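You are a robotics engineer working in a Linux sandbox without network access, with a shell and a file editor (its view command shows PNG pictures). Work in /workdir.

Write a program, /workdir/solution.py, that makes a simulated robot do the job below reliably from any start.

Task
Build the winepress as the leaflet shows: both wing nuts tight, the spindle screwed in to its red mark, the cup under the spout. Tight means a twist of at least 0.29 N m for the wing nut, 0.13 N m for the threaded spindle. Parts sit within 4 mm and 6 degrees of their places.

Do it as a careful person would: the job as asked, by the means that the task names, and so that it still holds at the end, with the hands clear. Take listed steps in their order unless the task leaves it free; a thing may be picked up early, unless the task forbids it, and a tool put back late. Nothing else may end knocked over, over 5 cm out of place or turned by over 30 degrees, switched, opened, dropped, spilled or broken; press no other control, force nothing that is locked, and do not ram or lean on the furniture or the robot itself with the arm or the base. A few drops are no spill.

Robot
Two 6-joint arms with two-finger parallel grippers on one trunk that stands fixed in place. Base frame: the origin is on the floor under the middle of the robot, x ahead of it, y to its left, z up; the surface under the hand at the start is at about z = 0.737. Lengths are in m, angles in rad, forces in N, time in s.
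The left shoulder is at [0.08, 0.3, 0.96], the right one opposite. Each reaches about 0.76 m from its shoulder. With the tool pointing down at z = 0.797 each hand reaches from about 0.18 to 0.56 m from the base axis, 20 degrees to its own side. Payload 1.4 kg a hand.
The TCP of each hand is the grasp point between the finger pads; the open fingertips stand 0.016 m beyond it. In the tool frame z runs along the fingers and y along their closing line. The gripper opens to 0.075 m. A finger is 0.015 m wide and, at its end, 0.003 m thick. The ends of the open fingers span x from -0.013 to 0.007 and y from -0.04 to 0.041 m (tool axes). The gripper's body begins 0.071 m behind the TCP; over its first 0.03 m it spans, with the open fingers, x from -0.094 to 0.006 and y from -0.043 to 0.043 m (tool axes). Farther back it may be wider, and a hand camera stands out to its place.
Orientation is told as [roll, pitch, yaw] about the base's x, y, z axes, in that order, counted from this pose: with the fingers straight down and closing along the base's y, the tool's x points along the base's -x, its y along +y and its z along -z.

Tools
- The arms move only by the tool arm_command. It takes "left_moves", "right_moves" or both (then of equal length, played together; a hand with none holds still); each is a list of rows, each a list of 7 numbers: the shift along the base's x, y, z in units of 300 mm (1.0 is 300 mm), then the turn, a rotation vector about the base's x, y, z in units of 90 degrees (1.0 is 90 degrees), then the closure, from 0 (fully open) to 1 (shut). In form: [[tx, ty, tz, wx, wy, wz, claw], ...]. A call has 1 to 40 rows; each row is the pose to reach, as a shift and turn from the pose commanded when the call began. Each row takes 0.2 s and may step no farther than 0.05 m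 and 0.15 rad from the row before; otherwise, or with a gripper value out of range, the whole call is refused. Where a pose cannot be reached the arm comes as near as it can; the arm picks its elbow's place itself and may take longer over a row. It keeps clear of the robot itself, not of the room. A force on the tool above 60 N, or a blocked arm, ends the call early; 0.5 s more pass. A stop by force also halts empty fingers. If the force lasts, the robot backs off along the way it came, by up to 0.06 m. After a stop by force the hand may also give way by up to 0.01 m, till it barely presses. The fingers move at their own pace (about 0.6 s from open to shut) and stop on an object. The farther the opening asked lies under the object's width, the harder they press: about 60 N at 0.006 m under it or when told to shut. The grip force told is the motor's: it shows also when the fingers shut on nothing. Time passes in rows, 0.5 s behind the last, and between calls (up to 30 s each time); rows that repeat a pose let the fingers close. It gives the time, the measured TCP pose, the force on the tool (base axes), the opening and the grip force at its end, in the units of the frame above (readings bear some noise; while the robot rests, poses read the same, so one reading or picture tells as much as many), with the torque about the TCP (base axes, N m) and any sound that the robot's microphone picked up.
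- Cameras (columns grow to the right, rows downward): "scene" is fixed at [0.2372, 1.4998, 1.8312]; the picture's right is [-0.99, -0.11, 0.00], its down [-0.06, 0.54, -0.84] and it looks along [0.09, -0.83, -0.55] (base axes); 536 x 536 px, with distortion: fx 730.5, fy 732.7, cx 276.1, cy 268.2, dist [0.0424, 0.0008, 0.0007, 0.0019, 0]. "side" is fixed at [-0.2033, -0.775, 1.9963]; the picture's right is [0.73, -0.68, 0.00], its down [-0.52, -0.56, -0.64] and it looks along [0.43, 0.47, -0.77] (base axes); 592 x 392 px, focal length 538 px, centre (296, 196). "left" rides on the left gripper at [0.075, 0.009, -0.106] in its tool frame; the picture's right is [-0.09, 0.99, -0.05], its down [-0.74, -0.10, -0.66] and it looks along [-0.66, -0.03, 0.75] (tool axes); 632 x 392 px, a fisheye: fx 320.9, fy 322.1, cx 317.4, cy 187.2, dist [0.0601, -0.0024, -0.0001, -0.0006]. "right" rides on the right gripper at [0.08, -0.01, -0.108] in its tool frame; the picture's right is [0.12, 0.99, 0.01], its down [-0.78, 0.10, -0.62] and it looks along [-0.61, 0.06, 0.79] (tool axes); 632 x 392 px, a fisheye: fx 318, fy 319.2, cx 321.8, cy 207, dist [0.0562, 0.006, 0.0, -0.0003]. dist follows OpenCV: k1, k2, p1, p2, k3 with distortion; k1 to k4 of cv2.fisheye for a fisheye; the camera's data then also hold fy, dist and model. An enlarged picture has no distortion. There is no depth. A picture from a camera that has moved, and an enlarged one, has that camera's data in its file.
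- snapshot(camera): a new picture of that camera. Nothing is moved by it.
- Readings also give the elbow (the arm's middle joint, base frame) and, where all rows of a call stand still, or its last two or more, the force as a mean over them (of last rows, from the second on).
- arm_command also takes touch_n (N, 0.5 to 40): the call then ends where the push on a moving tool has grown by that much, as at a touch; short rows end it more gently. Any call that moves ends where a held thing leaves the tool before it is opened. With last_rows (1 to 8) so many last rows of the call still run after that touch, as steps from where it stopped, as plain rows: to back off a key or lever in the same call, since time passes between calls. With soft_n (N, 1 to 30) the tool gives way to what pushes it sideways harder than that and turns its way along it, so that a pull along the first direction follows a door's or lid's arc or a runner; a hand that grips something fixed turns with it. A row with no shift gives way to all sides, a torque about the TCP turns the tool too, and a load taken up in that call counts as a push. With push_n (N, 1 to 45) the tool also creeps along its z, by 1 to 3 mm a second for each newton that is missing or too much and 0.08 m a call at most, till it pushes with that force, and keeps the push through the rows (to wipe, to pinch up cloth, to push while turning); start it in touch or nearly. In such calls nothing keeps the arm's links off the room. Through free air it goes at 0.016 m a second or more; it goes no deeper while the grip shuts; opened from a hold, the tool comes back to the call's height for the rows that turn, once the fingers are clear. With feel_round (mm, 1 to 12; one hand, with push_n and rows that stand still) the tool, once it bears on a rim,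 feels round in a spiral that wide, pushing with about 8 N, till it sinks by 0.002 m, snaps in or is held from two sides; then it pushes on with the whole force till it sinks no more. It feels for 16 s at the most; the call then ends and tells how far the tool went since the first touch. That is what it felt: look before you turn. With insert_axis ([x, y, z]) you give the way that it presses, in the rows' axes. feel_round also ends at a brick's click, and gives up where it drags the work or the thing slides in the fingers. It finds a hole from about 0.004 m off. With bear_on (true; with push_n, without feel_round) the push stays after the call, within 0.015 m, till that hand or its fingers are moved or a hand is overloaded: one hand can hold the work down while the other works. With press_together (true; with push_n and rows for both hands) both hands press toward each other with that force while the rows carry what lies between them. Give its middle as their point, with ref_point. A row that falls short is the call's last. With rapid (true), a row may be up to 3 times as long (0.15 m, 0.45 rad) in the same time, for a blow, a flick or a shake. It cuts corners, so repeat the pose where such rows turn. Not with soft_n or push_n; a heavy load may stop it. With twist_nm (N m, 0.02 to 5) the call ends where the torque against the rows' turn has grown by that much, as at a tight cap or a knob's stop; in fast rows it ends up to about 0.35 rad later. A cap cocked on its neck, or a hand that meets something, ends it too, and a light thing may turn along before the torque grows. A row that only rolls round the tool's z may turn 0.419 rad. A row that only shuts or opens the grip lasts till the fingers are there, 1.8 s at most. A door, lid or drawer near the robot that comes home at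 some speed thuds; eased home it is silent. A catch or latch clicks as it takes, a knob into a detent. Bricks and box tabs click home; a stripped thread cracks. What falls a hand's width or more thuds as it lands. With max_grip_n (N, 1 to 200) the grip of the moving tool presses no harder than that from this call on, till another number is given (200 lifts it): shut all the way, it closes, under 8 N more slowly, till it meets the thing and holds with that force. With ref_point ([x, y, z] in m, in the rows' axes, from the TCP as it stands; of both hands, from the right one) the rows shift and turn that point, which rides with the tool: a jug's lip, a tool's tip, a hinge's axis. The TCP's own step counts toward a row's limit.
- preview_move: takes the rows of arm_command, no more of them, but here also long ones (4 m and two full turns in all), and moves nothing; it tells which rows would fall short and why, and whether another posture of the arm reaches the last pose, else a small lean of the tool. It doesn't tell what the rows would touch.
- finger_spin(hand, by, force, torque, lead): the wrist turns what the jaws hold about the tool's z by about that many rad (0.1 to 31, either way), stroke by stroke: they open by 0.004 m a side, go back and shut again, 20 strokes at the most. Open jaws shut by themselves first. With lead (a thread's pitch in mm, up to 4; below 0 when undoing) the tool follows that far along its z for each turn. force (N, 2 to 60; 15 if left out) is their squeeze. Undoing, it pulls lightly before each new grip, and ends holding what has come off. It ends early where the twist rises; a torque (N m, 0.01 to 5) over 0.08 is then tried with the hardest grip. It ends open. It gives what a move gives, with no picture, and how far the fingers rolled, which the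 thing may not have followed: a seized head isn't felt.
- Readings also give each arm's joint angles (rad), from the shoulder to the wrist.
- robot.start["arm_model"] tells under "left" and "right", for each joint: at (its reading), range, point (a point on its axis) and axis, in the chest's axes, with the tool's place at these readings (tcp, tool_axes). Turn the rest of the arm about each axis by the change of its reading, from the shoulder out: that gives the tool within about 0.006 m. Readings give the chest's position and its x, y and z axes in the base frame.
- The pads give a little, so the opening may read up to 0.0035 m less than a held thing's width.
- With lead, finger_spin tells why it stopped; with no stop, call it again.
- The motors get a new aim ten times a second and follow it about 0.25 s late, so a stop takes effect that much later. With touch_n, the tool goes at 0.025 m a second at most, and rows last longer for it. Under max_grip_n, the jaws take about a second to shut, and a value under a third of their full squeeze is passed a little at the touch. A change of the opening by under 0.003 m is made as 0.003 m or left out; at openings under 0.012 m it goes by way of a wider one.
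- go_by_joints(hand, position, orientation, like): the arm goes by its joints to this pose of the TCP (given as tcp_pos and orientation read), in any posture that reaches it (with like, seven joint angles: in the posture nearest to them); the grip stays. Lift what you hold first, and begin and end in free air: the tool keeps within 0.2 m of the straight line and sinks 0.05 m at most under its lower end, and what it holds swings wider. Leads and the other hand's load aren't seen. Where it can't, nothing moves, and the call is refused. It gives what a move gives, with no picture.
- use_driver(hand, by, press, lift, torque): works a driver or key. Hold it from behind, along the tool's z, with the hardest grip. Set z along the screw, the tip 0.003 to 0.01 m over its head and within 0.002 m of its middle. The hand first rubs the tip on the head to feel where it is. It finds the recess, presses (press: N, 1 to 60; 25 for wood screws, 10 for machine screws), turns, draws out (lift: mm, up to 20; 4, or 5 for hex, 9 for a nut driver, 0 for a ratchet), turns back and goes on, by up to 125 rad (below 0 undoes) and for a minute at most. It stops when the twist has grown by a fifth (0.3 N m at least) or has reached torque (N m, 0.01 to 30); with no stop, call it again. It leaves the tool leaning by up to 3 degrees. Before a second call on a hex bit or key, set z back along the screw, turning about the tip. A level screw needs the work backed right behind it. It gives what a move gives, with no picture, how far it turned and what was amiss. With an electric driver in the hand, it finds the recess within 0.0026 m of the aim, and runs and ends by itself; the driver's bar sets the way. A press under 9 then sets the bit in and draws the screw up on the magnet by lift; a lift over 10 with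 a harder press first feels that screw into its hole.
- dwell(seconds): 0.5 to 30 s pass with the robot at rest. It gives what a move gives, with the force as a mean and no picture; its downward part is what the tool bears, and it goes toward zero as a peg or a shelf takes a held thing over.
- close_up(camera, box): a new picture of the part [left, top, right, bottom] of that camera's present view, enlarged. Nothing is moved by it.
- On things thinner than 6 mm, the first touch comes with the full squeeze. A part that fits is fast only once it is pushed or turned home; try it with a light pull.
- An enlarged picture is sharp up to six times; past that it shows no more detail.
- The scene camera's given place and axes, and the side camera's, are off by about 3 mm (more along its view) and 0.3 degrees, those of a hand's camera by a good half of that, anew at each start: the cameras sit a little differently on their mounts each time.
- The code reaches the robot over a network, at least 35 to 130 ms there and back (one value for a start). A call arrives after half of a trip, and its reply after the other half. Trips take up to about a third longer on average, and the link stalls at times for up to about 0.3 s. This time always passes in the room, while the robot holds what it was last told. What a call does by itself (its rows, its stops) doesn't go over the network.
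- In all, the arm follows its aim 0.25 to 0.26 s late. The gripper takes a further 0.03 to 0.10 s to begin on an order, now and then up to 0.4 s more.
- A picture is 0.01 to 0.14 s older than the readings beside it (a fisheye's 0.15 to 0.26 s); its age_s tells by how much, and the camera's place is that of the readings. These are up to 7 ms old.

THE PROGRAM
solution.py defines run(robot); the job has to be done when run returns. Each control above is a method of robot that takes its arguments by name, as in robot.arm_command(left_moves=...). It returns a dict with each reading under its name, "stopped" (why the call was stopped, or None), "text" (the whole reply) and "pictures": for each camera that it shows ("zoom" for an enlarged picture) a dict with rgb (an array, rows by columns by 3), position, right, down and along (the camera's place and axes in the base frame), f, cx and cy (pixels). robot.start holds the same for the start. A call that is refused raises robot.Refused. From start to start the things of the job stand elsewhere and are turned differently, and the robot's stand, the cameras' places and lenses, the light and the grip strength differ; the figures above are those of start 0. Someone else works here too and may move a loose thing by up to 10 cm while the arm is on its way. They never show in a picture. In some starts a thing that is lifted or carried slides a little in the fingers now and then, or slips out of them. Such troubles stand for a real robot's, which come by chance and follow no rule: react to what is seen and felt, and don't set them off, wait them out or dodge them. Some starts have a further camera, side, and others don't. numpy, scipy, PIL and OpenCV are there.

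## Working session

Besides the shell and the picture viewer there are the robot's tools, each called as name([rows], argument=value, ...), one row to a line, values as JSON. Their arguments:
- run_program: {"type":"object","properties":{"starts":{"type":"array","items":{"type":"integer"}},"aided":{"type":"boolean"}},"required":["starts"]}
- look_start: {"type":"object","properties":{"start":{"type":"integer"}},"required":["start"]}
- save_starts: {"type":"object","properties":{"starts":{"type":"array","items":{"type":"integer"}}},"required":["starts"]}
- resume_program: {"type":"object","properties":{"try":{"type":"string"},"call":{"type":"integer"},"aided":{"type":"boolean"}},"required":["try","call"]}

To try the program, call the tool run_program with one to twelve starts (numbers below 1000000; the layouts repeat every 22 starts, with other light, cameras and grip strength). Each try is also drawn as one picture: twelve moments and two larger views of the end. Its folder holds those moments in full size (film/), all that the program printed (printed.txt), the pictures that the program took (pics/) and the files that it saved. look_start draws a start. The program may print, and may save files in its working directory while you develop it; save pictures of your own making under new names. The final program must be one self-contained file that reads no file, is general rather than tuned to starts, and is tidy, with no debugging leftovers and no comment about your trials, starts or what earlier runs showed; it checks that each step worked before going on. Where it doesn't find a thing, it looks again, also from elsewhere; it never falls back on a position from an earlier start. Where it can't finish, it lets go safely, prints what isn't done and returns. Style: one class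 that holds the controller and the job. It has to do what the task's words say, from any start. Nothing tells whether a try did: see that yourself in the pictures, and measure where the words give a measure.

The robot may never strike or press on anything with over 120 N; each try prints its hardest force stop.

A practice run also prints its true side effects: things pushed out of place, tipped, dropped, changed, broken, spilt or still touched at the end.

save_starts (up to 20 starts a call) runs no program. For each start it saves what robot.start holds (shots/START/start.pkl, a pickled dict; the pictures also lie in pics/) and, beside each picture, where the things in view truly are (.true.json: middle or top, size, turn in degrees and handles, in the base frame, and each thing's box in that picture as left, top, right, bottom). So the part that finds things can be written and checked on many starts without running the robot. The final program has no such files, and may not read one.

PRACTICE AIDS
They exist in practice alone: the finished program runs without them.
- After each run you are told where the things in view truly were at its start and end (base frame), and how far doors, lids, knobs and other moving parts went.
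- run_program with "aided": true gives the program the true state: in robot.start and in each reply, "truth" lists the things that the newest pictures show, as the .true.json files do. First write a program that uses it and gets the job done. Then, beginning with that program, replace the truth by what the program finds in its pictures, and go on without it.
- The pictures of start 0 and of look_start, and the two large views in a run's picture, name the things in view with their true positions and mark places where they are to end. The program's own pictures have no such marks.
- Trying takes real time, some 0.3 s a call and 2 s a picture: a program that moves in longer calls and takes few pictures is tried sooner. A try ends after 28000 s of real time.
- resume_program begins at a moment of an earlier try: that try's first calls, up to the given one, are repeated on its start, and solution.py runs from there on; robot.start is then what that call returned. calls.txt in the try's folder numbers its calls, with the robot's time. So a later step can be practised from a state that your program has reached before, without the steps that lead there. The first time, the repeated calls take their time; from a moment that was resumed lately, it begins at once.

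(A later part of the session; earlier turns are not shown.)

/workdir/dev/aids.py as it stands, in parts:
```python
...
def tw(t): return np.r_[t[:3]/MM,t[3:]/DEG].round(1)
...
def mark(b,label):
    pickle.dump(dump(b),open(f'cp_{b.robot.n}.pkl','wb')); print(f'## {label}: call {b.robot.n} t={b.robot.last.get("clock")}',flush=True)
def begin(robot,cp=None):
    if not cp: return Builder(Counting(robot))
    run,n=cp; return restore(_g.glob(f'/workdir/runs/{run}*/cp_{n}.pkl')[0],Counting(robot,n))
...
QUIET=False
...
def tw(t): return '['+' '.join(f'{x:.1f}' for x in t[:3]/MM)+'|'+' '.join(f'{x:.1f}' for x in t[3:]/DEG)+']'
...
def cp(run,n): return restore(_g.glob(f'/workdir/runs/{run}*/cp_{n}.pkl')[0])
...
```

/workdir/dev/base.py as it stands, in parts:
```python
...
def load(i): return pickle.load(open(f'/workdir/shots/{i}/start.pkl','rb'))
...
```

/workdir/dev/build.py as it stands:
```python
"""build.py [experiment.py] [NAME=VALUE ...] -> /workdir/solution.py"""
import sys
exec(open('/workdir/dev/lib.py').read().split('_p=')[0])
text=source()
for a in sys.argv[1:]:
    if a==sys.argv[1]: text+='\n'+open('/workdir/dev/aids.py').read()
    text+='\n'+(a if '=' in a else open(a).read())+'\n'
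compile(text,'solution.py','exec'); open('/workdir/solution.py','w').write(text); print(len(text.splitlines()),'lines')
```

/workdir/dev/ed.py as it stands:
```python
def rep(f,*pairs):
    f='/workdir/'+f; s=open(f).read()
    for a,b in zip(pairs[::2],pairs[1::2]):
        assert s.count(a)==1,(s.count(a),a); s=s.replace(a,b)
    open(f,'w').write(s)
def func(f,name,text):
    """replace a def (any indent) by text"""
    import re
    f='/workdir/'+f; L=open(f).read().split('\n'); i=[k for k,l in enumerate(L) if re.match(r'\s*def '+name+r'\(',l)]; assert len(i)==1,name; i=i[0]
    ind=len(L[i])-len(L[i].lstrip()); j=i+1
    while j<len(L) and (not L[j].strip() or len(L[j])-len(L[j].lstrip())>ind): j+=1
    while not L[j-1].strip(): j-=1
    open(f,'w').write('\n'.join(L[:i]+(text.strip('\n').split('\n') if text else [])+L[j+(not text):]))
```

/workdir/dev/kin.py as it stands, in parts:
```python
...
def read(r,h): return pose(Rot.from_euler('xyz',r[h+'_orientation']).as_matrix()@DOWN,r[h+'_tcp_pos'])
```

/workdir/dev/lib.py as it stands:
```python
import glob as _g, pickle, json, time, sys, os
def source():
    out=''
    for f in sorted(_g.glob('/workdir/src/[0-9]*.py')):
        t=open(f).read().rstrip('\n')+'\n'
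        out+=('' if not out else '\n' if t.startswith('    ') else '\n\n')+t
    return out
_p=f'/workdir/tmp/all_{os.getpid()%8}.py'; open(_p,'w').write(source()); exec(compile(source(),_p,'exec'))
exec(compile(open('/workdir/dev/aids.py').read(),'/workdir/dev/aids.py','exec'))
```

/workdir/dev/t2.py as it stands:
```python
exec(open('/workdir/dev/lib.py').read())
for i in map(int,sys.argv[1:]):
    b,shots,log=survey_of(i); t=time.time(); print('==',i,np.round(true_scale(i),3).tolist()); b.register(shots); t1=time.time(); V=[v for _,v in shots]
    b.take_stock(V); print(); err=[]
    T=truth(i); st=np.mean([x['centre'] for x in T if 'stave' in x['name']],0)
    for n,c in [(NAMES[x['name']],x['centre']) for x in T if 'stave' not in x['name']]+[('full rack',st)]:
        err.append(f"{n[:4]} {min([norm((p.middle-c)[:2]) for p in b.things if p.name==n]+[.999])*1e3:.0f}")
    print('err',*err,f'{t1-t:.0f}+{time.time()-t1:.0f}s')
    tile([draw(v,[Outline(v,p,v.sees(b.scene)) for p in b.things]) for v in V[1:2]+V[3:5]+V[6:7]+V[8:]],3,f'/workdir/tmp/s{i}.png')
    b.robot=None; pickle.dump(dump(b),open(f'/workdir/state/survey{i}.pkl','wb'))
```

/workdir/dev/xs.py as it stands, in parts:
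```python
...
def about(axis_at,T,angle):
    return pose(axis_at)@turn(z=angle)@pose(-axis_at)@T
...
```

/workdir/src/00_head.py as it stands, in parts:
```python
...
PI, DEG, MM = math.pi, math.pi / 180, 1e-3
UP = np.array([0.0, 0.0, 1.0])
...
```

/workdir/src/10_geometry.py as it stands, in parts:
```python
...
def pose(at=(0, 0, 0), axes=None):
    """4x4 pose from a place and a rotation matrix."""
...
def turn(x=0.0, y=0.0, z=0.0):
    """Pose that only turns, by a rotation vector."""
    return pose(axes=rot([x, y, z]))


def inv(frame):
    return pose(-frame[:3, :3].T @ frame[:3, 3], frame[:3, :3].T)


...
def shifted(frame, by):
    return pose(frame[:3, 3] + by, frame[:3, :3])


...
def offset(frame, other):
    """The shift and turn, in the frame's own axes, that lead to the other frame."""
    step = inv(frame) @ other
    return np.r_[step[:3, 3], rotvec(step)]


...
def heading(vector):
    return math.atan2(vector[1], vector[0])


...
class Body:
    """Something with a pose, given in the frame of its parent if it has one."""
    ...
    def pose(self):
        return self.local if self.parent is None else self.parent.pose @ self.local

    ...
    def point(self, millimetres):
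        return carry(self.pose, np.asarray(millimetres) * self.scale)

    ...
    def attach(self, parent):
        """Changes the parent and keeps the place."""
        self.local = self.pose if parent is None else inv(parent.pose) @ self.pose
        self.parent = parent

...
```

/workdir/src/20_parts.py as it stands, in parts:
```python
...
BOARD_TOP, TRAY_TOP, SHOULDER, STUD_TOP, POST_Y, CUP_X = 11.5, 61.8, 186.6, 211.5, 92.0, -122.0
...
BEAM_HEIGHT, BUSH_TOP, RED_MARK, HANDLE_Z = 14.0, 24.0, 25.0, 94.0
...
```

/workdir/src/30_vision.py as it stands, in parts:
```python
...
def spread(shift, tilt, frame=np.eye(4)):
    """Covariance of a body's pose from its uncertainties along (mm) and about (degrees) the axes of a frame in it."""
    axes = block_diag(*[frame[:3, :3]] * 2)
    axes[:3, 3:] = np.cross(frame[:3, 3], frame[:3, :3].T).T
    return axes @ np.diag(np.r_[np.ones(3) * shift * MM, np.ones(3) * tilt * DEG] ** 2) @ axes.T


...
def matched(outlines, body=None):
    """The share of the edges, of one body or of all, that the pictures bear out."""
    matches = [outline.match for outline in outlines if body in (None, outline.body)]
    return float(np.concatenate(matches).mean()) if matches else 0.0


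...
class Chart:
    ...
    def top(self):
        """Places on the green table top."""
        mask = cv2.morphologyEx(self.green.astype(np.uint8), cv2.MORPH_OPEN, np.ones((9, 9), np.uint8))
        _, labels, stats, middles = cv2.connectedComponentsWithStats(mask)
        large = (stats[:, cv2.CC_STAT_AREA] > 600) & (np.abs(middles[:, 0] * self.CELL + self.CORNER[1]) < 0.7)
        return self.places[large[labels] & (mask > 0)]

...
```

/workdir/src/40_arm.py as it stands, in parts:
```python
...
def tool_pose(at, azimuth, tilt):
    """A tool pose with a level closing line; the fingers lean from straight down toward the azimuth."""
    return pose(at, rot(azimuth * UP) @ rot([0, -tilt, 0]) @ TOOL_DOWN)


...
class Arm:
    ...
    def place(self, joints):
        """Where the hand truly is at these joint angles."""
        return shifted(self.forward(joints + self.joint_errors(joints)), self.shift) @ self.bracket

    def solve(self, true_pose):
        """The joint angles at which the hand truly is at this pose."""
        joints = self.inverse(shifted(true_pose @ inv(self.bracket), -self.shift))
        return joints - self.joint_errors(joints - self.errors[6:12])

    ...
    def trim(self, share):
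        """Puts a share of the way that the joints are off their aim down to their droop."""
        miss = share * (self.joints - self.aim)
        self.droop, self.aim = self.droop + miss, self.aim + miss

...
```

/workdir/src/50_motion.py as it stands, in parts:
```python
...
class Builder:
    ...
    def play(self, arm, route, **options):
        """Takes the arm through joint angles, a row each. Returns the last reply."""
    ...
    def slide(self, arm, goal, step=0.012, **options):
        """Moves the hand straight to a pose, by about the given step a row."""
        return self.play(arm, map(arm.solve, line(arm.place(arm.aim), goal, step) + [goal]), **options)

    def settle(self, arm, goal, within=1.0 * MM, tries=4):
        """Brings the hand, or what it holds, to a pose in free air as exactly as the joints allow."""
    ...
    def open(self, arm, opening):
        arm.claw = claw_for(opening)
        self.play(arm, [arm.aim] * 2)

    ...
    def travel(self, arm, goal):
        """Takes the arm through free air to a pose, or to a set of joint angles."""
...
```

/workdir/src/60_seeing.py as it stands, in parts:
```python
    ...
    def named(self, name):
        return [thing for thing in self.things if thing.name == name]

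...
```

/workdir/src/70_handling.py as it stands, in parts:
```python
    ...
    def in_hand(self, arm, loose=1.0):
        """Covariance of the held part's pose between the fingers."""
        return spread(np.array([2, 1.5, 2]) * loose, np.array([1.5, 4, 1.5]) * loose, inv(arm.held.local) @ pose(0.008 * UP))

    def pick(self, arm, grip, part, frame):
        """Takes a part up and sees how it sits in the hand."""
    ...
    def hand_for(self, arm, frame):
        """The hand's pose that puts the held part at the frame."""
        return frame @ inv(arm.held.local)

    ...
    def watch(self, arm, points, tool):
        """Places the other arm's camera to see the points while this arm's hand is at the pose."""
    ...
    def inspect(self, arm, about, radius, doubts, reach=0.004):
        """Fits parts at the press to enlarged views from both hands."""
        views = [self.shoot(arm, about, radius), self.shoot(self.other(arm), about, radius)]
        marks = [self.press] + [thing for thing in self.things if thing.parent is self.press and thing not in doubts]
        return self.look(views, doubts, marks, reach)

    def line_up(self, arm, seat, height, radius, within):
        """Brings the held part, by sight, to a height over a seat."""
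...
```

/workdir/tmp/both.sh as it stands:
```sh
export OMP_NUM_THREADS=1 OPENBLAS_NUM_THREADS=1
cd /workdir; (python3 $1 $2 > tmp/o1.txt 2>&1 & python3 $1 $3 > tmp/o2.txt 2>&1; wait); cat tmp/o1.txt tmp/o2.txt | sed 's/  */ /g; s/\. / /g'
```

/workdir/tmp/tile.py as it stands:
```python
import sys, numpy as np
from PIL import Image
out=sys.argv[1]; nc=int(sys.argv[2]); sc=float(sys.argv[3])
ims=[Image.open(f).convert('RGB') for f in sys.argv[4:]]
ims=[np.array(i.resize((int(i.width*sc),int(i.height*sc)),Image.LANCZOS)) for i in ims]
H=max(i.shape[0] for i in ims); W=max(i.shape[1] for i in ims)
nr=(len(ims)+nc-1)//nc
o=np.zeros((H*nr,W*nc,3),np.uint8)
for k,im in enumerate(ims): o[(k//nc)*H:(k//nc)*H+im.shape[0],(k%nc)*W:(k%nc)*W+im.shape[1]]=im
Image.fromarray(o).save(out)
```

```bash
cd /workdir
cat > dev/x7.py <<'EOF'
def run(robot):
    global QUIET
    b=begin(robot,('029',442)); QUIET=True; P=b.press; s=b.scale
    arm=b.arms[1]; seat=b.seat; part=[p for p in b.named('wing nut') if p.parent is P][0]
    def tq(): return (np.array(b.robot.last[arm.name+'_ft_torque'])+np.cross(arm.hand.at-seat.at,arm.force))[2]
    def see(yaw=10):
        o=b.inspect(arm,seat.at+0.004*UP,0.045,{part:spread([.1,.1,1],[.2,.2,yaw])},0.006); print('seen',tw(offset(seat.pose,part.pose)),round(matched(o,part),2))
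    T=arm.place(arm.aim)
    for a in list(range(-3,-25,-3)):
        b.play(arm,[arm.solve(about(seat.at,T,a*DEG))]*2); print(a,f'{tq():.2f}',end='; ')
        if tq()>0.95: break
    see()
    for a in range(a+4,a+50,4):
        b.play(arm,[arm.solve(about(seat.at,T,a*DEG))]*2); print(a,f'{tq():.2f}',end='; ')
    see(); b.open(arm,0.056); b.slide(arm,shifted(arm.hand.pose,0.03*UP))
    plan=b.plan(b.named('spindle'),[P.frame((0,0,SHOULDER+BUSH_TOP-2),k*PI/8) for k in range(8)],0.015); print(plan and (plan[0].name,plan[1].tilt))
    arm,grip,part,frame,goal=plan
    b.pick(arm,grip,part,frame); b.seat=seat=Body('seat',None,inv(P.pose)@goal,P)
    b.watch(arm,np.array([goal[:3,3],goal[:3,3]+.025*UP]),b.hand_for(arm,goal))
    b.travel(arm,b.hand_for(arm,shifted(goal,0.015*UP))); b.line_up(arm,seat,0.002,0.07,0.7*MM); mark(b,'spindle above')
EOF
python3 dev/build.py dev/xs.py dev/x7.py; cat > tmp/a.py <<'EOF'
exec(open('/workdir/dev/lib.py').read())
b=cp('029',442); P=b.press
plan=b.plan(b.named('spindle'),[P.frame((0,0,SHOULDER+BUSH_TOP-2),k*PI/8) for k in range(8)],0.015); print(plan and (plan[0].name,plan[1].tilt))
for n in ('spindle','wing nut','block'):
  for p in b.named(n): print(n,p.middle,heading(p.pose[:3,2])/DEG,p.pose[:3,2])
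EOF
python3 tmp/a.py
```

```text
1615 lines
('right', 86)
spindle [ 0.4  -0.52  0.74] -5.515847017257473 [ 0.99 -0.1   0.05]
wing nut [ 0.51 -0.13  0.94] -106.05617690495555 [-0. -0.  1.]
wing nut [ 0.36 -0.35  0.74] -160.0215530043318 [-0.93 -0.34 -0.14]
block [ 0.36 -0.44  0.75] 76.77731543636304 [0. 0. 1.]
```

resume_program(try="029_start13", call=442)

```text
start 13: the program ran to its end; ended at 667 s after 51 calls; force stops 0; side effects: winepress spindle is still touched; winepress nut0 was turned back after it was tightened; picture: runs/030_start13/film.png
truly, at the start (base frame, m): slotted foot ring middle [0.658, -0.249, 0.75], turned 41.0 degrees; beech stave middle [0.344, 0.292, 0.783], turned -180.0 degrees; beech stave middle [0.344, 0.248, 0.783], turned -180.0 degrees; beech stave middle [0.344, 0.204, 0.783], turned -180.0 degrees; beech stave middle [0.345, 0.161, 0.783], turned -180.0 degrees; beech stave middle [0.345, 0.117, 0.783], turned -180.0 degrees; beech stave middle [0.402, 0.292, 0.783], turned -180.0 degrees; beech stave middle [0.402, 0.248, 0.783], turned -180.0 degrees; beech stave middle [0.403, 0.205, 0.783], turned -180.0 degrees; beech stave middle [0.403, 0.161, 0.783], turned -3.0 degrees; beech stave middle [0.403, 0.117, 0.783], turned -180.0 degrees; grooved top ring middle [0.592, 0.184, 0.749], turned -30.0 degrees; pressing plate middle [0.546, 0.364, 0.77], turned 73.0 degrees; cross beam middle [0.459, -0.326, 0.753], turned -115.0 degrees; juice cup middle [0.3, -0.005, 0.762], turned -94.0 degrees; wing nut middle [0.313, -0.228, 0.748], turned -15.0 degrees
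truly, at the end (base frame, m): slotted foot ring middle [0.51, -0.043, 0.81], turned 87.0 degrees; beech stave middle [0.344, 0.292, 0.783], turned -180.0 degrees; beech stave middle [0.344, 0.248, 0.783], turned -180.0 degrees; beech stave middle [0.344, 0.204, 0.783], turned -180.0 degrees; beech stave middle [0.345, 0.161, 0.783], turned -180.0 degrees; beech stave middle [0.345, 0.117, 0.783], turned -180.0 degrees; beech stave middle [0.402, 0.292, 0.783], turned -180.0 degrees; beech stave middle [0.402, 0.248, 0.783], turned -180.0 degrees; beech stave middle [0.403, 0.205, 0.783], turned -180.0 degrees; beech stave middle [0.403, 0.161, 0.783], turned -3.0 degrees; beech stave middle [0.403, 0.117, 0.783], turned -180.0 degrees; grooved top ring middle [0.592, 0.184, 0.749], turned -30.0 degrees; pressing plate middle [0.546, 0.364, 0.77], turned 73.0 degrees; cross beam middle [0.508, -0.042, 0.934], turned -93.0 degrees; juice cup middle [0.3, -0.005, 0.762], turned -94.0 degrees; wing nut middle [0.504, -0.132, 0.947], turned 29.0 degrees
-3 0.37; -6 0.56; -9 0.55; -12 0.46; -15 0.47; -18 0.49; -21 0.26; -24 0.31; seen [0.1 0.0 -12.9|-0.0 0.2 -128.0] 0.6
-20 -0.37; -16 -0.25; -12 -0.32; -8 -0.30; -4 -0.20; 0 -0.12; 4 -0.09; 8 -0.04; 12 -0.06; 16 -0.05; 20 -0.02; 24 -0.02; seen [0.2 0.0 -13.8|-0.1 0.2 -113.7] 0.29
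('right', 86)
   leg [-1.17  1.36  1.19]
closed 10.4 11.5 [0.0 -0.4 -3.4|0.0 -0.2 0.1]
in hand [-1.0 -0.1 -3.0|-0.0 -0.5 0.7]
   leg [-0.94 -0.31 -0.47]
   leg [ 4.35 -1.55  7.86]
   leg [1.85 0.25 3.16]
line up [0.8 0.6 -10.5|0.5 0.4 -0.9]
line up [-1.3 0.4 1.3|0.2 -0.0 0.4]
line up [-0.5 0.3 0.8|0.1 0.0 0.3]
## spindle above: call 493 t=666.3
```

```bash
cd /workdir
python3 - <<'EOF'
exec(open('/workdir/dev/ed.py').read())
func('dev/xs.py','seek','''
def seek(b,arm,seat,entry,radius,push=0.005,wig=0.0015,tries=8):
    part=arm.held; E=lambda: tw(offset(seat.pose,part.pose))
    base=b.hand_for(arm,shifted(seat.pose,(entry-push)*UP))
    b.slide(arm,base,0.0015); print('down',E(),arm.force)
    for k in range(tries):
        e=part.at-seat.at
        if e[2]<entry-0.003: return True
        if k%3==2:
            b.inspect(arm,part.middle,radius,{part:b.in_hand(arm,.4)}); e=part.at-seat.at; print('seen',E())
        base=shifted(base,-0.6*e*[1,1,0]-0.0005*UP)
        b.play(arm,[arm.solve(shifted(base,wig*np.array([math.cos(a),math.sin(a),0]))) for a in np.arange(0,2*PI+.1,PI/3)]+[arm.solve(base)])
        print('wig',k,E(),arm.force,arm.lag/MM)
    return False
''')
EOF
cat > dev/x7.py <<'EOF'
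def run(robot):
    global QUIET
    b=begin(robot,('030',493)); QUIET=True; P=b.press; s=b.scale
    arm=b.arms[1]; seat=b.seat; part=arm.held
    def tq(): return (np.array(b.robot.last[arm.name+'_ft_torque'])+np.cross(arm.hand.at-seat.at,arm.force))[2]
    def see():
        o=b.inspect(arm,part.middle,0.07,{part:b.in_hand(arm,.4) if arm.held else spread([.3,.3,1.5],[.3,.3,10])},0.005); print('seen',tw(offset(seat.pose,part.pose)),round(matched(o,part),2),arm.force,arm.lag/MM)
    if not seek(b,arm,seat,0,0.07): return
    b.slide(arm,b.hand_for(arm,shifted(seat.pose,-0.011*UP)),0.002); see()
    az=heading(seat.at-arm.base); lo,hi=az-45*DEG,az+50*DEG; now=heading(arm.hand.pose[:3,2]); T=shifted(arm.hand.pose,-0.003*UP); print((now-az)/DEG)
    for a0,a1 in ((0,hi-now),(hi-now,lo-now)):
        b.play(arm,[arm.solve(about(part.at,T,a)) for a in np.linspace(a0,a1,int(abs(a1-a0)/0.08)+2)]); see()
    T=arm.hand.pose; b.slide(arm,shifted(T,0.007*UP),0.002); see(); b.slide(arm,T,0.002); mark(b,'engaged')
    part.attach(P); arm.held=None
    def tool(a): return tool_pose(part.point((0,0,55)),a,75*DEG)@pose(-0.009*UP)
    for k in range(40):
        b.open(arm,0.024); now=heading(arm.hand.pose[:3,2])
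        if k==0: b.slide(arm,tool(now),0.005)
        b.play(arm,[arm.solve(tool(a)) for a in np.linspace(now,hi,int(abs(now-hi)/0.12)+2)]); arm.trim(0.5)
        if k%4==0: see()
        b.settle(arm,tool(hi),2*MM,2); b.open(arm,0); t0=tq(); h0=heading(arm.hand.pose[:3,2])
        A=np.linspace(hi,lo,3 if k<6 else 6); T=[]; F=[]; stop=False
        for x0,x1 in zip(A,A[1:]):
            b.play(arm,[arm.solve(shifted(tool(a),-0.001*UP)) for a in np.linspace(x0,x1,int((x0-x1)/0.1)+2)[1:]])
            T.append(f'{tq()*100:.0f}'); F.append(norm(arm.force))
            if abs(tq())>0.17: stop=True; break
        now=heading(arm.hand.pose[:3,2]); print(k,b.robot.n,round(arm.opening/MM,1),f'{(now-h0)/DEG:.0f} tq {t0*100:.0f}',*T,f'F {max(F):.0f}')
        part.local=part.local@turn(z=now-h0)@pose((now-h0)/2/PI*0.002*UP)
        if stop: see(); mark(b,'stop'); return
EOF
python3 dev/build.py dev/xs.py dev/x7.py
```

```text
1623 lines
```

resume_program(try="030_start13", call=493)

```text
start 13: the program ran to its end; ended at 1311 s after 422 calls; force stops 0; side effects: winepress nut0 was turned back after it was tightened; picture: runs/031_start13/film.png
truly, at the start (base frame, m): slotted foot ring middle [0.658, -0.249, 0.75], turned 41.0 degrees; beech stave middle [0.344, 0.292, 0.783], turned -180.0 degrees; beech stave middle [0.344, 0.248, 0.783], turned -180.0 degrees; beech stave middle [0.344, 0.204, 0.783], turned -180.0 degrees; beech stave middle [0.345, 0.161, 0.783], turned -180.0 degrees; beech stave middle [0.345, 0.117, 0.783], turned -180.0 degrees; beech stave middle [0.402, 0.292, 0.783], turned -180.0 degrees; beech stave middle [0.402, 0.248, 0.783], turned -180.0 degrees; beech stave middle [0.403, 0.205, 0.783], turned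 -180.0 degrees; beech stave middle [0.403, 0.161, 0.783], turned -3.0 degrees; beech stave middle [0.403, 0.117, 0.783], turned -180.0 degrees; grooved top ring middle [0.592, 0.184, 0.749], turned -30.0 degrees; pressing plate middle [0.546, 0.364, 0.77], turned 73.0 degrees; cross beam middle [0.459, -0.326, 0.753], turned -115.0 degrees; juice cup middle [0.3, -0.005, 0.762], turned -94.0 degrees; wing nut middle [0.313, -0.228, 0.748], turned -15.0 degrees
truly, at the end (base frame, m): slotted foot ring middle [0.51, -0.043, 0.81], turned 87.0 degrees; beech stave middle [0.344, 0.292, 0.783], turned -180.0 degrees; beech stave middle [0.344, 0.248, 0.783], turned -180.0 degrees; beech stave middle [0.344, 0.204, 0.783], turned -180.0 degrees; beech stave middle [0.345, 0.161, 0.783], turned -180.0 degrees; beech stave middle [0.345, 0.117, 0.783], turned -180.0 degrees; beech stave middle [0.402, 0.292, 0.783], turned -180.0 degrees; beech stave middle [0.402, 0.248, 0.783], turned -180.0 degrees; beech stave middle [0.403, 0.205, 0.783], turned -180.0 degrees; beech stave middle [0.403, 0.161, 0.783], turned -3.0 degrees; beech stave middle [0.403, 0.117, 0.783], turned -180.0 degrees; grooved top ring middle [0.592, 0.184, 0.749], turned -30.0 degrees; pressing plate middle [0.546, 0.364, 0.77], turned 73.0 degrees; cross beam middle [0.509, -0.043, 0.934], turned -92.0 degrees; juice cup middle [0.3, -0.005, 0.762], turned -94.0 degrees; wing nut middle [0.504, -0.132, 0.947], turned 30.0 degrees
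2.17  0.22 -4.36]
seen [-0.2 1.5 -9.2|1.7 -0.1 -0.5] 0.66 [-0.9 -0.2 -0.2] [-1.05  1.13 -1.38]
-8.1528633773018
seen [-3.5 3.2 -9.8|3.7 2.8 56.8] 0.46 [-2.5  3.1  1.1] [ 1.14 -1.11 -3.25]
seen [2.0 2.1 -10.4|2.2 0.0 -37.0] 0.53 [ 7.1 -3.4 -1.7] [-2.22  2.05 -1.58]
seen [1.8 2.4 -10.4|1.1 0.4 -36.7] 0.52 [ 3.5 -1.8 -6.2] [-1.21  0.19  4.9 ]
## engaged: call 517 t=697.7
seen [1.9 2.3 -10.5|0.8 0.4 -43.5] 0.25 [-1.8 -0.2  0.9] [-3.7   0.74 -3.21]
  [527 heard: thud]
0 527 0.0 -93 tq -2 1 3 F 2
1 534 0.0 -93 tq -1 1 3 F 2
2 541 0.0 -94 tq 4 1 4 F 2
3 548 0.0 -93 tq -3 1 6 F 3
seen [2.0 2.3 -13.9|0.8 0.6 -55.9] 0.21 [-1.6 -0.8 -0.4] [-2.46  0.22 -0.69]
4 557 0.0 -94 tq 1 2 2 F 2
5 564 0.0 -94 tq 0 1 4 F 2
6 574 0.0 -93 tq -2 1 3 1 2 4 F 3
7 584 0.0 -94 tq 4 3 5 3 3 4 F 3
seen [2.0 2.4 -15.2|0.7 0.7 -68.0] 0.21 [-2.1  0.6  0.6] [-2.52  0.38 -1.59]
8 596 0.0 -94 tq 1 2 1 2 -0 4 F 2
9 606 0.0 -94 tq -4 5 3 3 6 5 F 3
10 616 0.0 -94 tq 3 3 -0 5 2 7 F 3
11 626 0.0 -94 tq -0 2 3 -0 7 1 F 3
seen [2.2 2.4 -15.2|0.7 0.8 -69.7] 0.21 [-3.   0.4  0.1] [-2.59  0.95 -1.53]
12 638 0.0 -94 tq 1 2 4 1 7 4 F 3
13 648 0.0 -94 tq 4 7 5 4 -1 2 F 4
14 658 0.0 -94 tq 3 -1 1 1 3 4 F 3
15 668 0.0 -94 tq 2 2 0 1 4 6 F 3
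seen [2.3 2.3 -14.9|0.5 1.0 -83.8] 0.2 [-2.5  0.9  0.4] [-2.62  0.57 -0.96]
16 680 0.0 -94 tq 3 1 -1 4 3 3 F 3
17 690 0.0 -94 tq 8 6 1 6 3 -0 F 3
18 700 0.0 -93 tq 4 4 4 4 3 4 F 3
19 710 0.0 -94 tq -2 -0 6 1 2 3 F 2
seen [2.4 2.3 -15.7|0.7 1.3 -89.7] 0.2 [-2.5 -0.8  0.2] [-1.01  0.13  0.  ]
20 722 0.0 -94 tq 2 1 6 4 5 5 F 3
21 730 0.0 -94 tq -11 4 0 2 6 2 F 4
22 740 0.0 -94 tq 7 0 5 3 3 7 F 3
23 750 0.0 -94 tq 2 2 4 3 2 4 F 3
seen [2.4 2.3 -15.4|0.7 1.7 -103.4] 0.17 [-2.9  0.   0.5] [-0.6  -0.01  0.06]
24 761 0.0 -94 tq 2 5 4 2 6 6 F 3
25 771 0.0 -94 tq 2 2 3 5 3 5 F 3
26 781 0.0 -93 tq 3 1 1 2 -2 2 F 3
27 791 0.0 -94 tq 6 3 3 3 3 4 F 2
seen [2.5 2.3 -15.0|0.4 1.8 -116.3] 0.2 [-2.8  0.2  0.6] [-2.7   0.6  -1.04]
28 803 0.0 -93 tq 9 3 -2 3 4 3 F 4
29 813 0.0 -94 tq 2 4 5 1 3 3 F 3
30 823 0.0 -94 tq 5 6 2 2 4 1 F 3
31 833 0.0 -94 tq 6 4 6 2 10 1 F 3
seen [2.5 2.6 -15.5|-0.0 1.6 -133.8] 0.2 [-2.   0.4 -0.5] [-2.52  0.12 -1.08]
32 845 0.0 -93 tq 5 5 5 0 3 -1 F 3
33 853 0.0 -94 tq -7 4 -0 3 4 -0 F 3
34 863 0.0 -94 tq 1 3 1 4 3 3 F 3
35 873 0.0 -94 tq 2 3 1 1 4 7 F 3
seen [2.5 2.5 -15.5|-0.3 2.0 -153.4] 0.2 [-2.9  0.1 -0.4] [-1.75  0.66 -0.41]
36 885 0.0 -94 tq 1 1 1 3 3 3 F 3
37 895 0.0 -94 tq 3 3 4 4 2 1 F 3
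38 905 0.0 -94 tq 6 3 2 3 4 6 F 3
39 915 0.0 -93 tq 2 3 4 7 2 4 F 3
```

```bash
cd /workdir && head -3 runs/031_start13/printed.txt; ls runs/031_start13/pics/*.png | tail -28 | head -12 | tr '\n' ' '; F=($(ls runs/031_start13/pics/*.png | tail -28)); python3 tmp/tile.py tmp/m1.png 3 0.66 ${F[0]} ${F[6]} ${F[8]} ${F[1]} ${F[7]} ${F[9]}
```

```text
down [-1.7 1.3 -2.5|0.7 0.2 0.1] [ 0.3 -0.6 -0.2]
wig 0 [2.0 0.7 -1.9|0.7 0.2 -0.2] [ 1.6  1.2 -2.8] [-1.36  0.63 -3.36]
wig 1 [0.1 -0.0 -2.9|0.6 0.1 -0.2] [ 5.4  1.5 -2. ] [-0.91  0.03 -2.87]
runs/031_start13/pics/565_zoom.png runs/031_start13/pics/566_zoom.png runs/031_start13/pics/568_zoom.png runs/031_start13/pics/569_zoom.png runs/031_start13/pics/571_zoom.png runs/031_start13/pics/572_zoom.png runs/031_start13/pics/574_zoom.png runs/031_start13/pics/575_zoom.png runs/031_start13/pics/580_zoom.png runs/031_start13/pics/581_zoom.png runs/031_start13/pics/612_zoom.png runs/031_start13/pics/613_zoom.png 
```

View /workdir/tmp/m1.png

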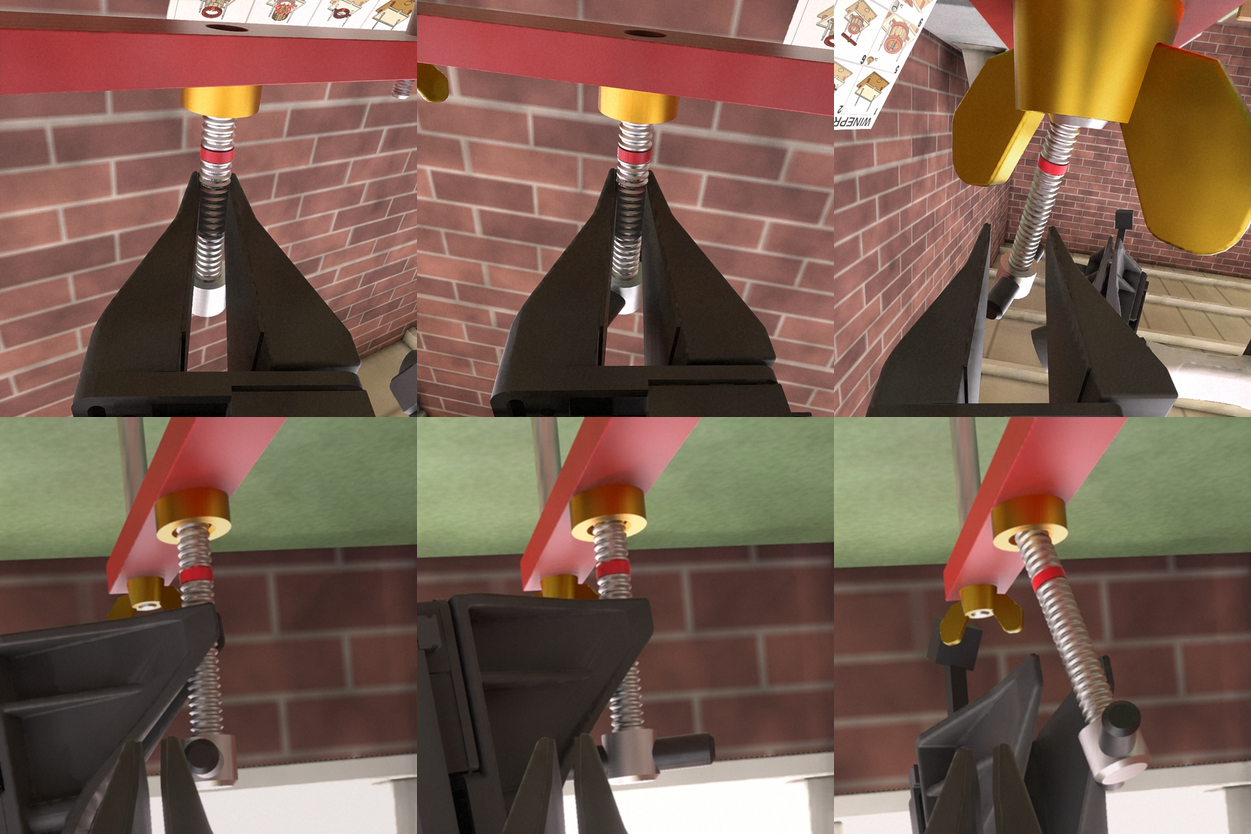

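```bash
cd /workdir && python3 - <<'EOF'
s=open('dev/x7.py').read()
i=s.index("    if not seek(")
s=s[:i].replace("('030',493)","('031',517)")+'''    T=arm.hand.pose; part.attach(P); arm.held=None; b.open(arm,0.04); b.robot.dwell(seconds=2); see()
'''
open('dev/x8.py','w').write(s)
EOF
python3 dev/build.py dev/xs.py dev/x8.py
```

```text
1602 lines
```

resume_program(try="031_start13", call=517)

```text
start 13: the program ran to its end; ended at 702 s after 4 calls; force stops 0; side effects: the hand isn't clear of winepress spindle; picture: runs/032_start13/film.png
truly, at the start (base frame, m): slotted foot ring middle [0.658, -0.249, 0.75], turned 41.0 degrees; beech stave middle [0.344, 0.292, 0.783], turned -180.0 degrees; beech stave middle [0.344, 0.248, 0.783], turned -180.0 degrees; beech stave middle [0.344, 0.204, 0.783], turned -180.0 degrees; beech stave middle [0.345, 0.161, 0.783], turned -180.0 degrees; beech stave middle [0.345, 0.117, 0.783], turned -180.0 degrees; beech stave middle [0.402, 0.292, 0.783], turned -180.0 degrees; beech stave middle [0.402, 0.248, 0.783], turned -180.0 degrees; beech stave middle [0.403, 0.205, 0.783], turned -180.0 degrees; beech stave middle [0.403, 0.161, 0.783], turned -3.0 degrees; beech stave middle [0.403, 0.117, 0.783], turned -180.0 degrees; grooved top ring middle [0.592, 0.184, 0.749], turned -30.0 degrees; pressing plate middle [0.546, 0.364, 0.77], turned 73.0 degrees; cross beam middle [0.459, -0.326, 0.753], turned -115.0 degrees; juice cup middle [0.3, -0.005, 0.762], turned -94.0 degrees; wing nut middle [0.313, -0.228, 0.748], turned -15.0 degrees
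truly, at the end (base frame, m): slotted foot ring middle [0.51, -0.043, 0.81], turned 87.0 degrees; beech stave middle [0.344, 0.292, 0.783], turned -180.0 degrees; beech stave middle [0.344, 0.248, 0.783], turned -180.0 degrees; beech stave middle [0.344, 0.204, 0.783], turned -180.0 degrees; beech stave middle [0.345, 0.161, 0.783], turned -180.0 degrees; beech stave middle [0.345, 0.117, 0.783], turned -180.0 degrees; beech stave middle [0.402, 0.292, 0.783], turned -180.0 degrees; beech stave middle [0.402, 0.248, 0.783], turned -180.0 degrees; beech stave middle [0.403, 0.205, 0.783], turned -180.0 degrees; beech stave middle [0.403, 0.161, 0.783], turned -3.0 degrees; beech stave middle [0.403, 0.117, 0.783], turned -180.0 degrees; grooved top ring middle [0.592, 0.184, 0.749], turned -30.0 degrees; pressing plate middle [0.546, 0.364, 0.77], turned 73.0 degrees; cross beam middle [0.508, -0.042, 0.934], turned -93.0 degrees; juice cup middle [0.3, -0.005, 0.762], turned -94.0 degrees; wing nut middle [0.504, -0.132, 0.947], turned 29.0 degrees
seen [1.8 2.2 -11.0|1.2 0.5 -44.4] 0.52 [-0.7 -0.7  0.2] [-1.68 -1.86 -2.05]
```

```bash
cd /workdir; python3 tmp/tile.py tmp/m1.png 1 1 $(ls runs/032_start13/look*.jpg | tail -1)
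```

```text
(no output)
```

View /workdir/tmp/m1.png

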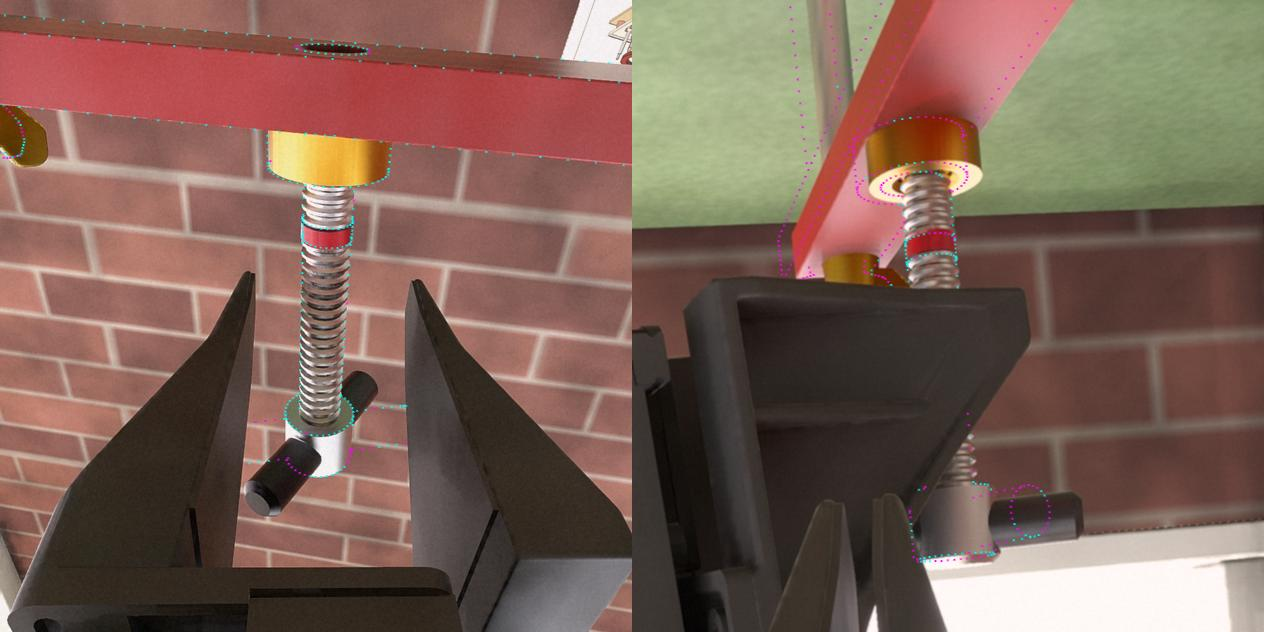

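```bash
cd /workdir && ls runs/030_start13/*.jpg | tr '\n' ' '; python3 - <<'EOF'
from PIL import Image
import glob, numpy as np
F=sorted(glob.glob('/workdir/runs/030_start13/look*.jpg'))
I=[Image.open(f) for f in F]; print([i.size for i in I])
o=Image.new('RGB',(1264,392+632)); o.paste(I[3],(0,0)); o.paste(I[4],(632,0)); o.paste(I[5],(0,392)); o.save('/workdir/tmp/m1.png')
EOF
```

```text
runs/030_start13/look452.jpg runs/030_start13/look466.jpg runs/030_start13/look471.jpg runs/030_start13/look473.jpg runs/030_start13/look479.jpg runs/030_start13/look485.jpg runs/030_start13/look489.jpg runs/030_start13/look493.jpg [(1264, 632), (1264, 632), (632, 392), (632, 392), (632, 392), (1264, 632), (1264, 632), (1264, 632)]
```

View /workdir/tmp/m1.png

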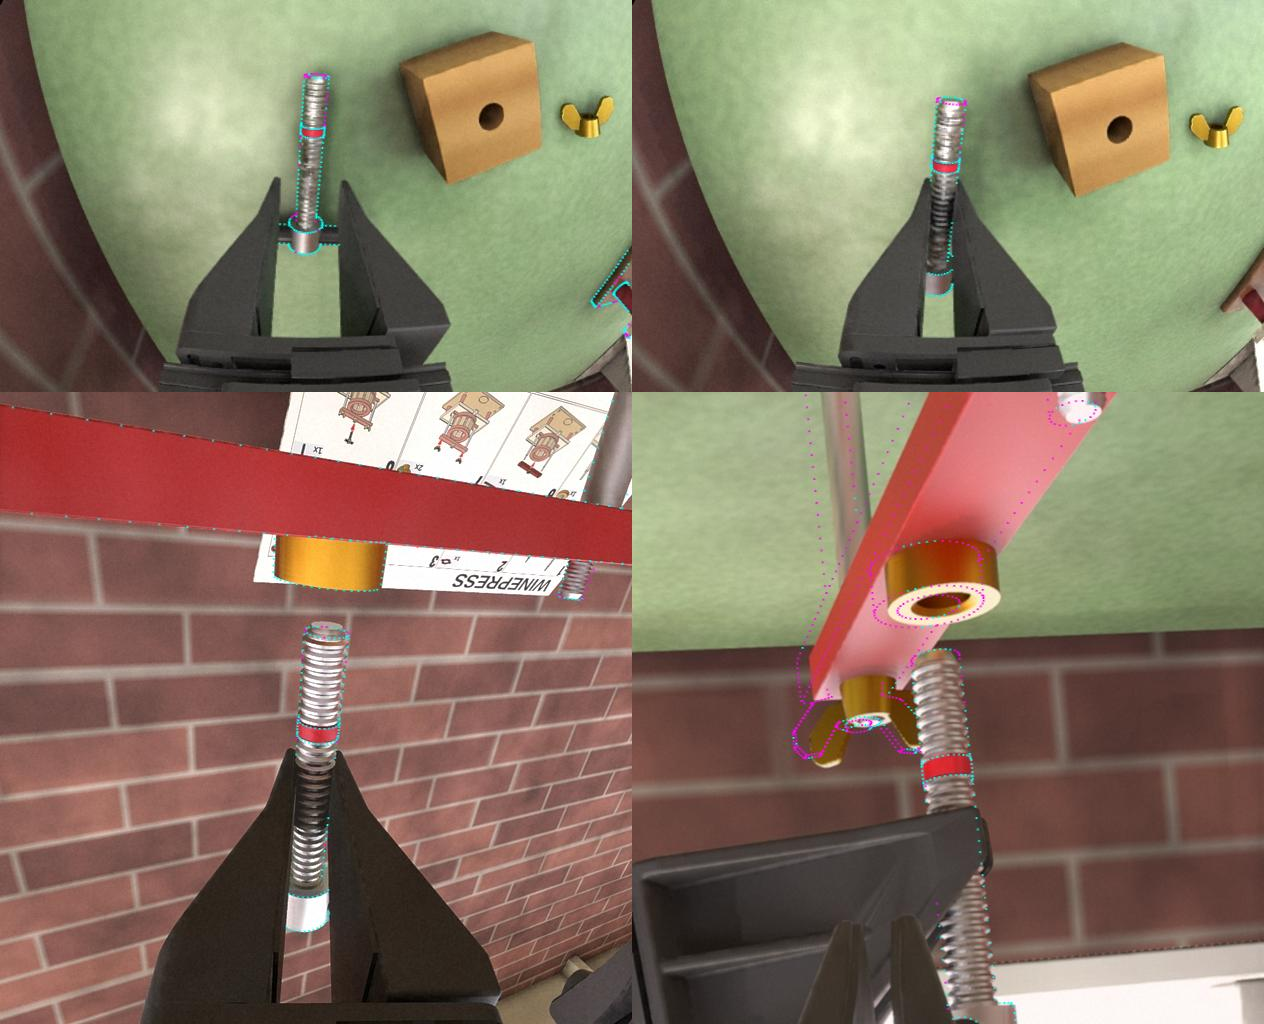

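```bash
cd /workdir && P=runs/031_start13/pics; python3 tmp/tile.py tmp/m1.png 4 0.49 $P/565_zoom.png $P/568_zoom.png $P/571_zoom.png $P/574_zoom.png $P/566_zoom.png $P/569_zoom.png $P/572_zoom.png $P/575_zoom.png
```

```text
(no output)
```

View /workdir/tmp/m1.png

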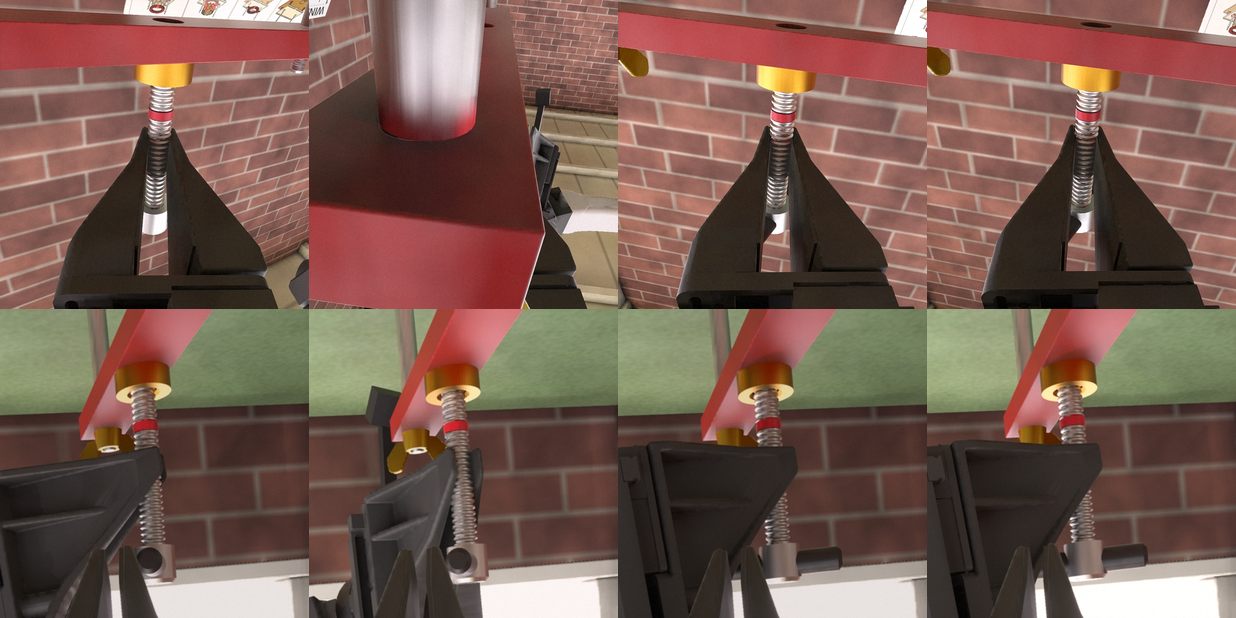

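```bash
cd /workdir && cat > tmp/a.py <<'EOF'
exec(open('/workdir/dev/lib.py').read())
F=sorted(_g.glob('runs/030_start13/pics/*.json'))[-10:]
for f in F:
    p=json.load(open(f)); print(f[-14:],p['position'],p['along'],p.get('age_s'))
b=cp('030',493); a=b.arms[0]; print((a.read@a.mount)[:3,3]*1e3,(a.read@a.mount)[:3,2]*1e3)
s=pickle.load(open('shots/13/start.pkl','rb')); print(s['pictures']['left']['position'],list(s['pictures']['left']['along']))
EOF
python3 tmp/a.py
```

```text
527_right.json [0.3241, -0.5196, 0.9264] [0.5226, 0.0657, -0.85] 0.208
529_right.json [0.3229, -0.5189, 0.9049] [0.5054, 0.0565, -0.8611] 0.188
535_right.json [0.3192, -0.5173, 0.9047] [0.4982, 0.0661, -0.8646] 0.206
/537_left.json [0.4344, 0.24, 1.0641] [0.1262, -0.9899, 0.0651] 0.204
/541_zoom.json [0.4014, -0.0965, 0.9207] [0.7971, 0.4028, 0.4499] 0.197
/542_zoom.json [0.4348, 0.24, 1.0638] [0.1206, -0.9905, 0.0658] 0.194
/545_zoom.json [0.4012, -0.0957, 0.9077] [0.8018, 0.3847, 0.4572] 0.19
/546_zoom.json [0.4348, 0.24, 1.0638] [0.1206, -0.9905, 0.0658] 0.207
/549_zoom.json [0.4014, -0.0947, 0.9083] [0.7996, 0.3864, 0.4597] 0.192
/550_zoom.json [0.4348, 0.24, 1.0638] [0.1206, -0.9905, 0.0658] 0.199
[ 433.43  240.7  1062.55] [ 131.99 -989.05   66.01]
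[0.32 0.31 0.99] [np.float64(0.6581), np.float64(-0.1313), np.float64(-0.7414)]
```

```bash
cd /workdir
bash tmp/both.sh dev/t2.py "0 1 2 3 4 5 6" "7 8 9 10 11 12 13" | grep -v "^press\|^==" | cut -c1-230
```

```text
leaflet 1.13; full rack 1.3; foot ring 1.32; top ring 1.57; beam 0.93; plate 1.38; block 1.27 0.54; cup 1.27; wing nut 1.47; wing nut 1.43; spindle 1.07 0.62; 
err foot 4 top 4 plat 2 beam 5 cup 2 wing 4 full 3 4+15s
leaflet 1.04 0.49; full rack 1.46; foot ring 1.34; top ring 1.59; beam 1.51; plate 1.4; block 1.52; cup 1.38; wing nut 1.36 1.11; wing nut 1.23; spindle 1.29; 
err foot 6 top 4 plat 2 beam 3 cup 3 wing 4 full 2 5+13s
leaflet 0.81 0.45; full rack 1.37; foot ring 1.33; top ring 1.5; beam 1.33; plate 1.3; block 0.58 0.58; cup 0.99; wing nut 1.49; wing nut 1.42; spindle 0.98 0.86; 
err foot 3 top 2 plat 4 beam 2 cup 2 wing 1 full 2 5+14s
leaflet 1.36; full rack 1.25; foot ring 1.36; top ring 1.51; beam 1.36; plate 1.3; block 0.61 0.59; cup 1.25; wing nut 1.07; wing nut 0.79 0.68; spindle 1.01 0.47; 
err foot 2 top 3 plat 4 beam 3 cup 4 wing 6 full 2 5+16s
leaflet 1.05 0.57; full rack 1.31; foot ring 1.33; top ring 1.61; beam 1.55; plate 1.32; block 1.42 0.62; cup 1.08; wing nut 1.33; wing nut 1.29; spindle 1.23 0.87; 
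err foot 6 top 4 plat 2 beam 3 cup 1 wing 3 full 2 5+13s
leaflet 0.94 0.72; full rack 1.13; foot ring 1.38; top ring 1.49; beam 1.27; plate 1.14; block 1.07 0.73; cup 1.05 0.78; wing nut 1.37; wing nut 1.46; spindle 1.01 0.92; 
err foot 4 top 5 plat 2 beam 4 cup 3 wing 3 full 3 5+16s
leaflet 1.28; full rack 1.47; foot ring 1.33; top ring 1.59; beam 1.25; plate 1.44; block 0.85 0.6; cup 1.31; wing nut 1.45; wing nut 1.44; spindle 0.99 0.85; 
err foot 3 top 4 plat 4 beam 1 cup 3 wing 2 full 2 5+13s
leaflet 0.62; full rack 1.4; foot ring 1.36; top ring 1.58; beam 1.38; plate 1.33; block 1.37 0.62; cup 1.27; wing nut 1.42 1.15; wing nut 1.15; spindle 1.1 0.66; 
err foot 3 top 1 plat 5 beam 3 cup 1 wing 2 full 2 5+14s
leaflet 0.47; full rack 1.35; foot ring 1.3; top ring 1.59; beam 1.4; plate 1.31; block 1.35 0.66; cup 1.22; wing nut 1.29; wing nut 0.9; spindle 1.15 1.05; 
err foot 3 top 4 plat 1 beam 2 cup 2 wing 1 full 2 5+14s
leaflet 0.9 0.76; full rack 1.37; foot ring 1.34; top ring 1.51; beam 1.46; plate 1.29; block 1.36 0.59; cup 1.14; wing nut 1.34 1.3; wing nut 1.3; spindle 1.01 0.99; 
err foot 3 top 4 plat 3 beam 1 cup 2 wing 3 full 3 5+15s
leaflet 0.84; full rack 1.34; foot ring 1.3 0.92; top ring 1.55; beam 1.6; plate 1.24; block 1.43 0.66; cup 1.16; wing nut 1.46; wing nut 1.28; spindle 1.2 0.66; 
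err foot 5 top 4 plat 4 beam 2 cup 2 wing 1 full 3 5+15s
leaflet 0.81 0.49; full rack 1.47; foot ring 1.35; top ring 1.64; beam 1.23; plate 1.42; block 1.43 0.58; cup 1.22 0.83; wing nut 1.45; wing nut 1.36; spindle 1.13 0.96; 
err foot 3 top 2 plat 0 beam 3 cup 3 wing 2 full 1 4+14s
leaflet 1.28; full rack 1.43; foot ring 1.47; top ring 1.61; beam 1.49; plate 1.36; block 1.48; cup 1.26; wing nut 1.32; wing nut 1.15; spindle 1.14 0.51; 
err foot 1 top 0 plat 3 beam 1 cup 1 wing 1 full 2 4+13s
leaflet 1.17; full rack 1.42; foot ring 1.33; top ring 1.52; beam 1.53; plate 1.27; block 1.47; cup 1.19; wing nut 1.41; wing nut 1.03; spindle 1.15 0.59; 
err foot 3 top 4 plat 6 beam 3 cup 1 wing 0 full 3 5+14s
```

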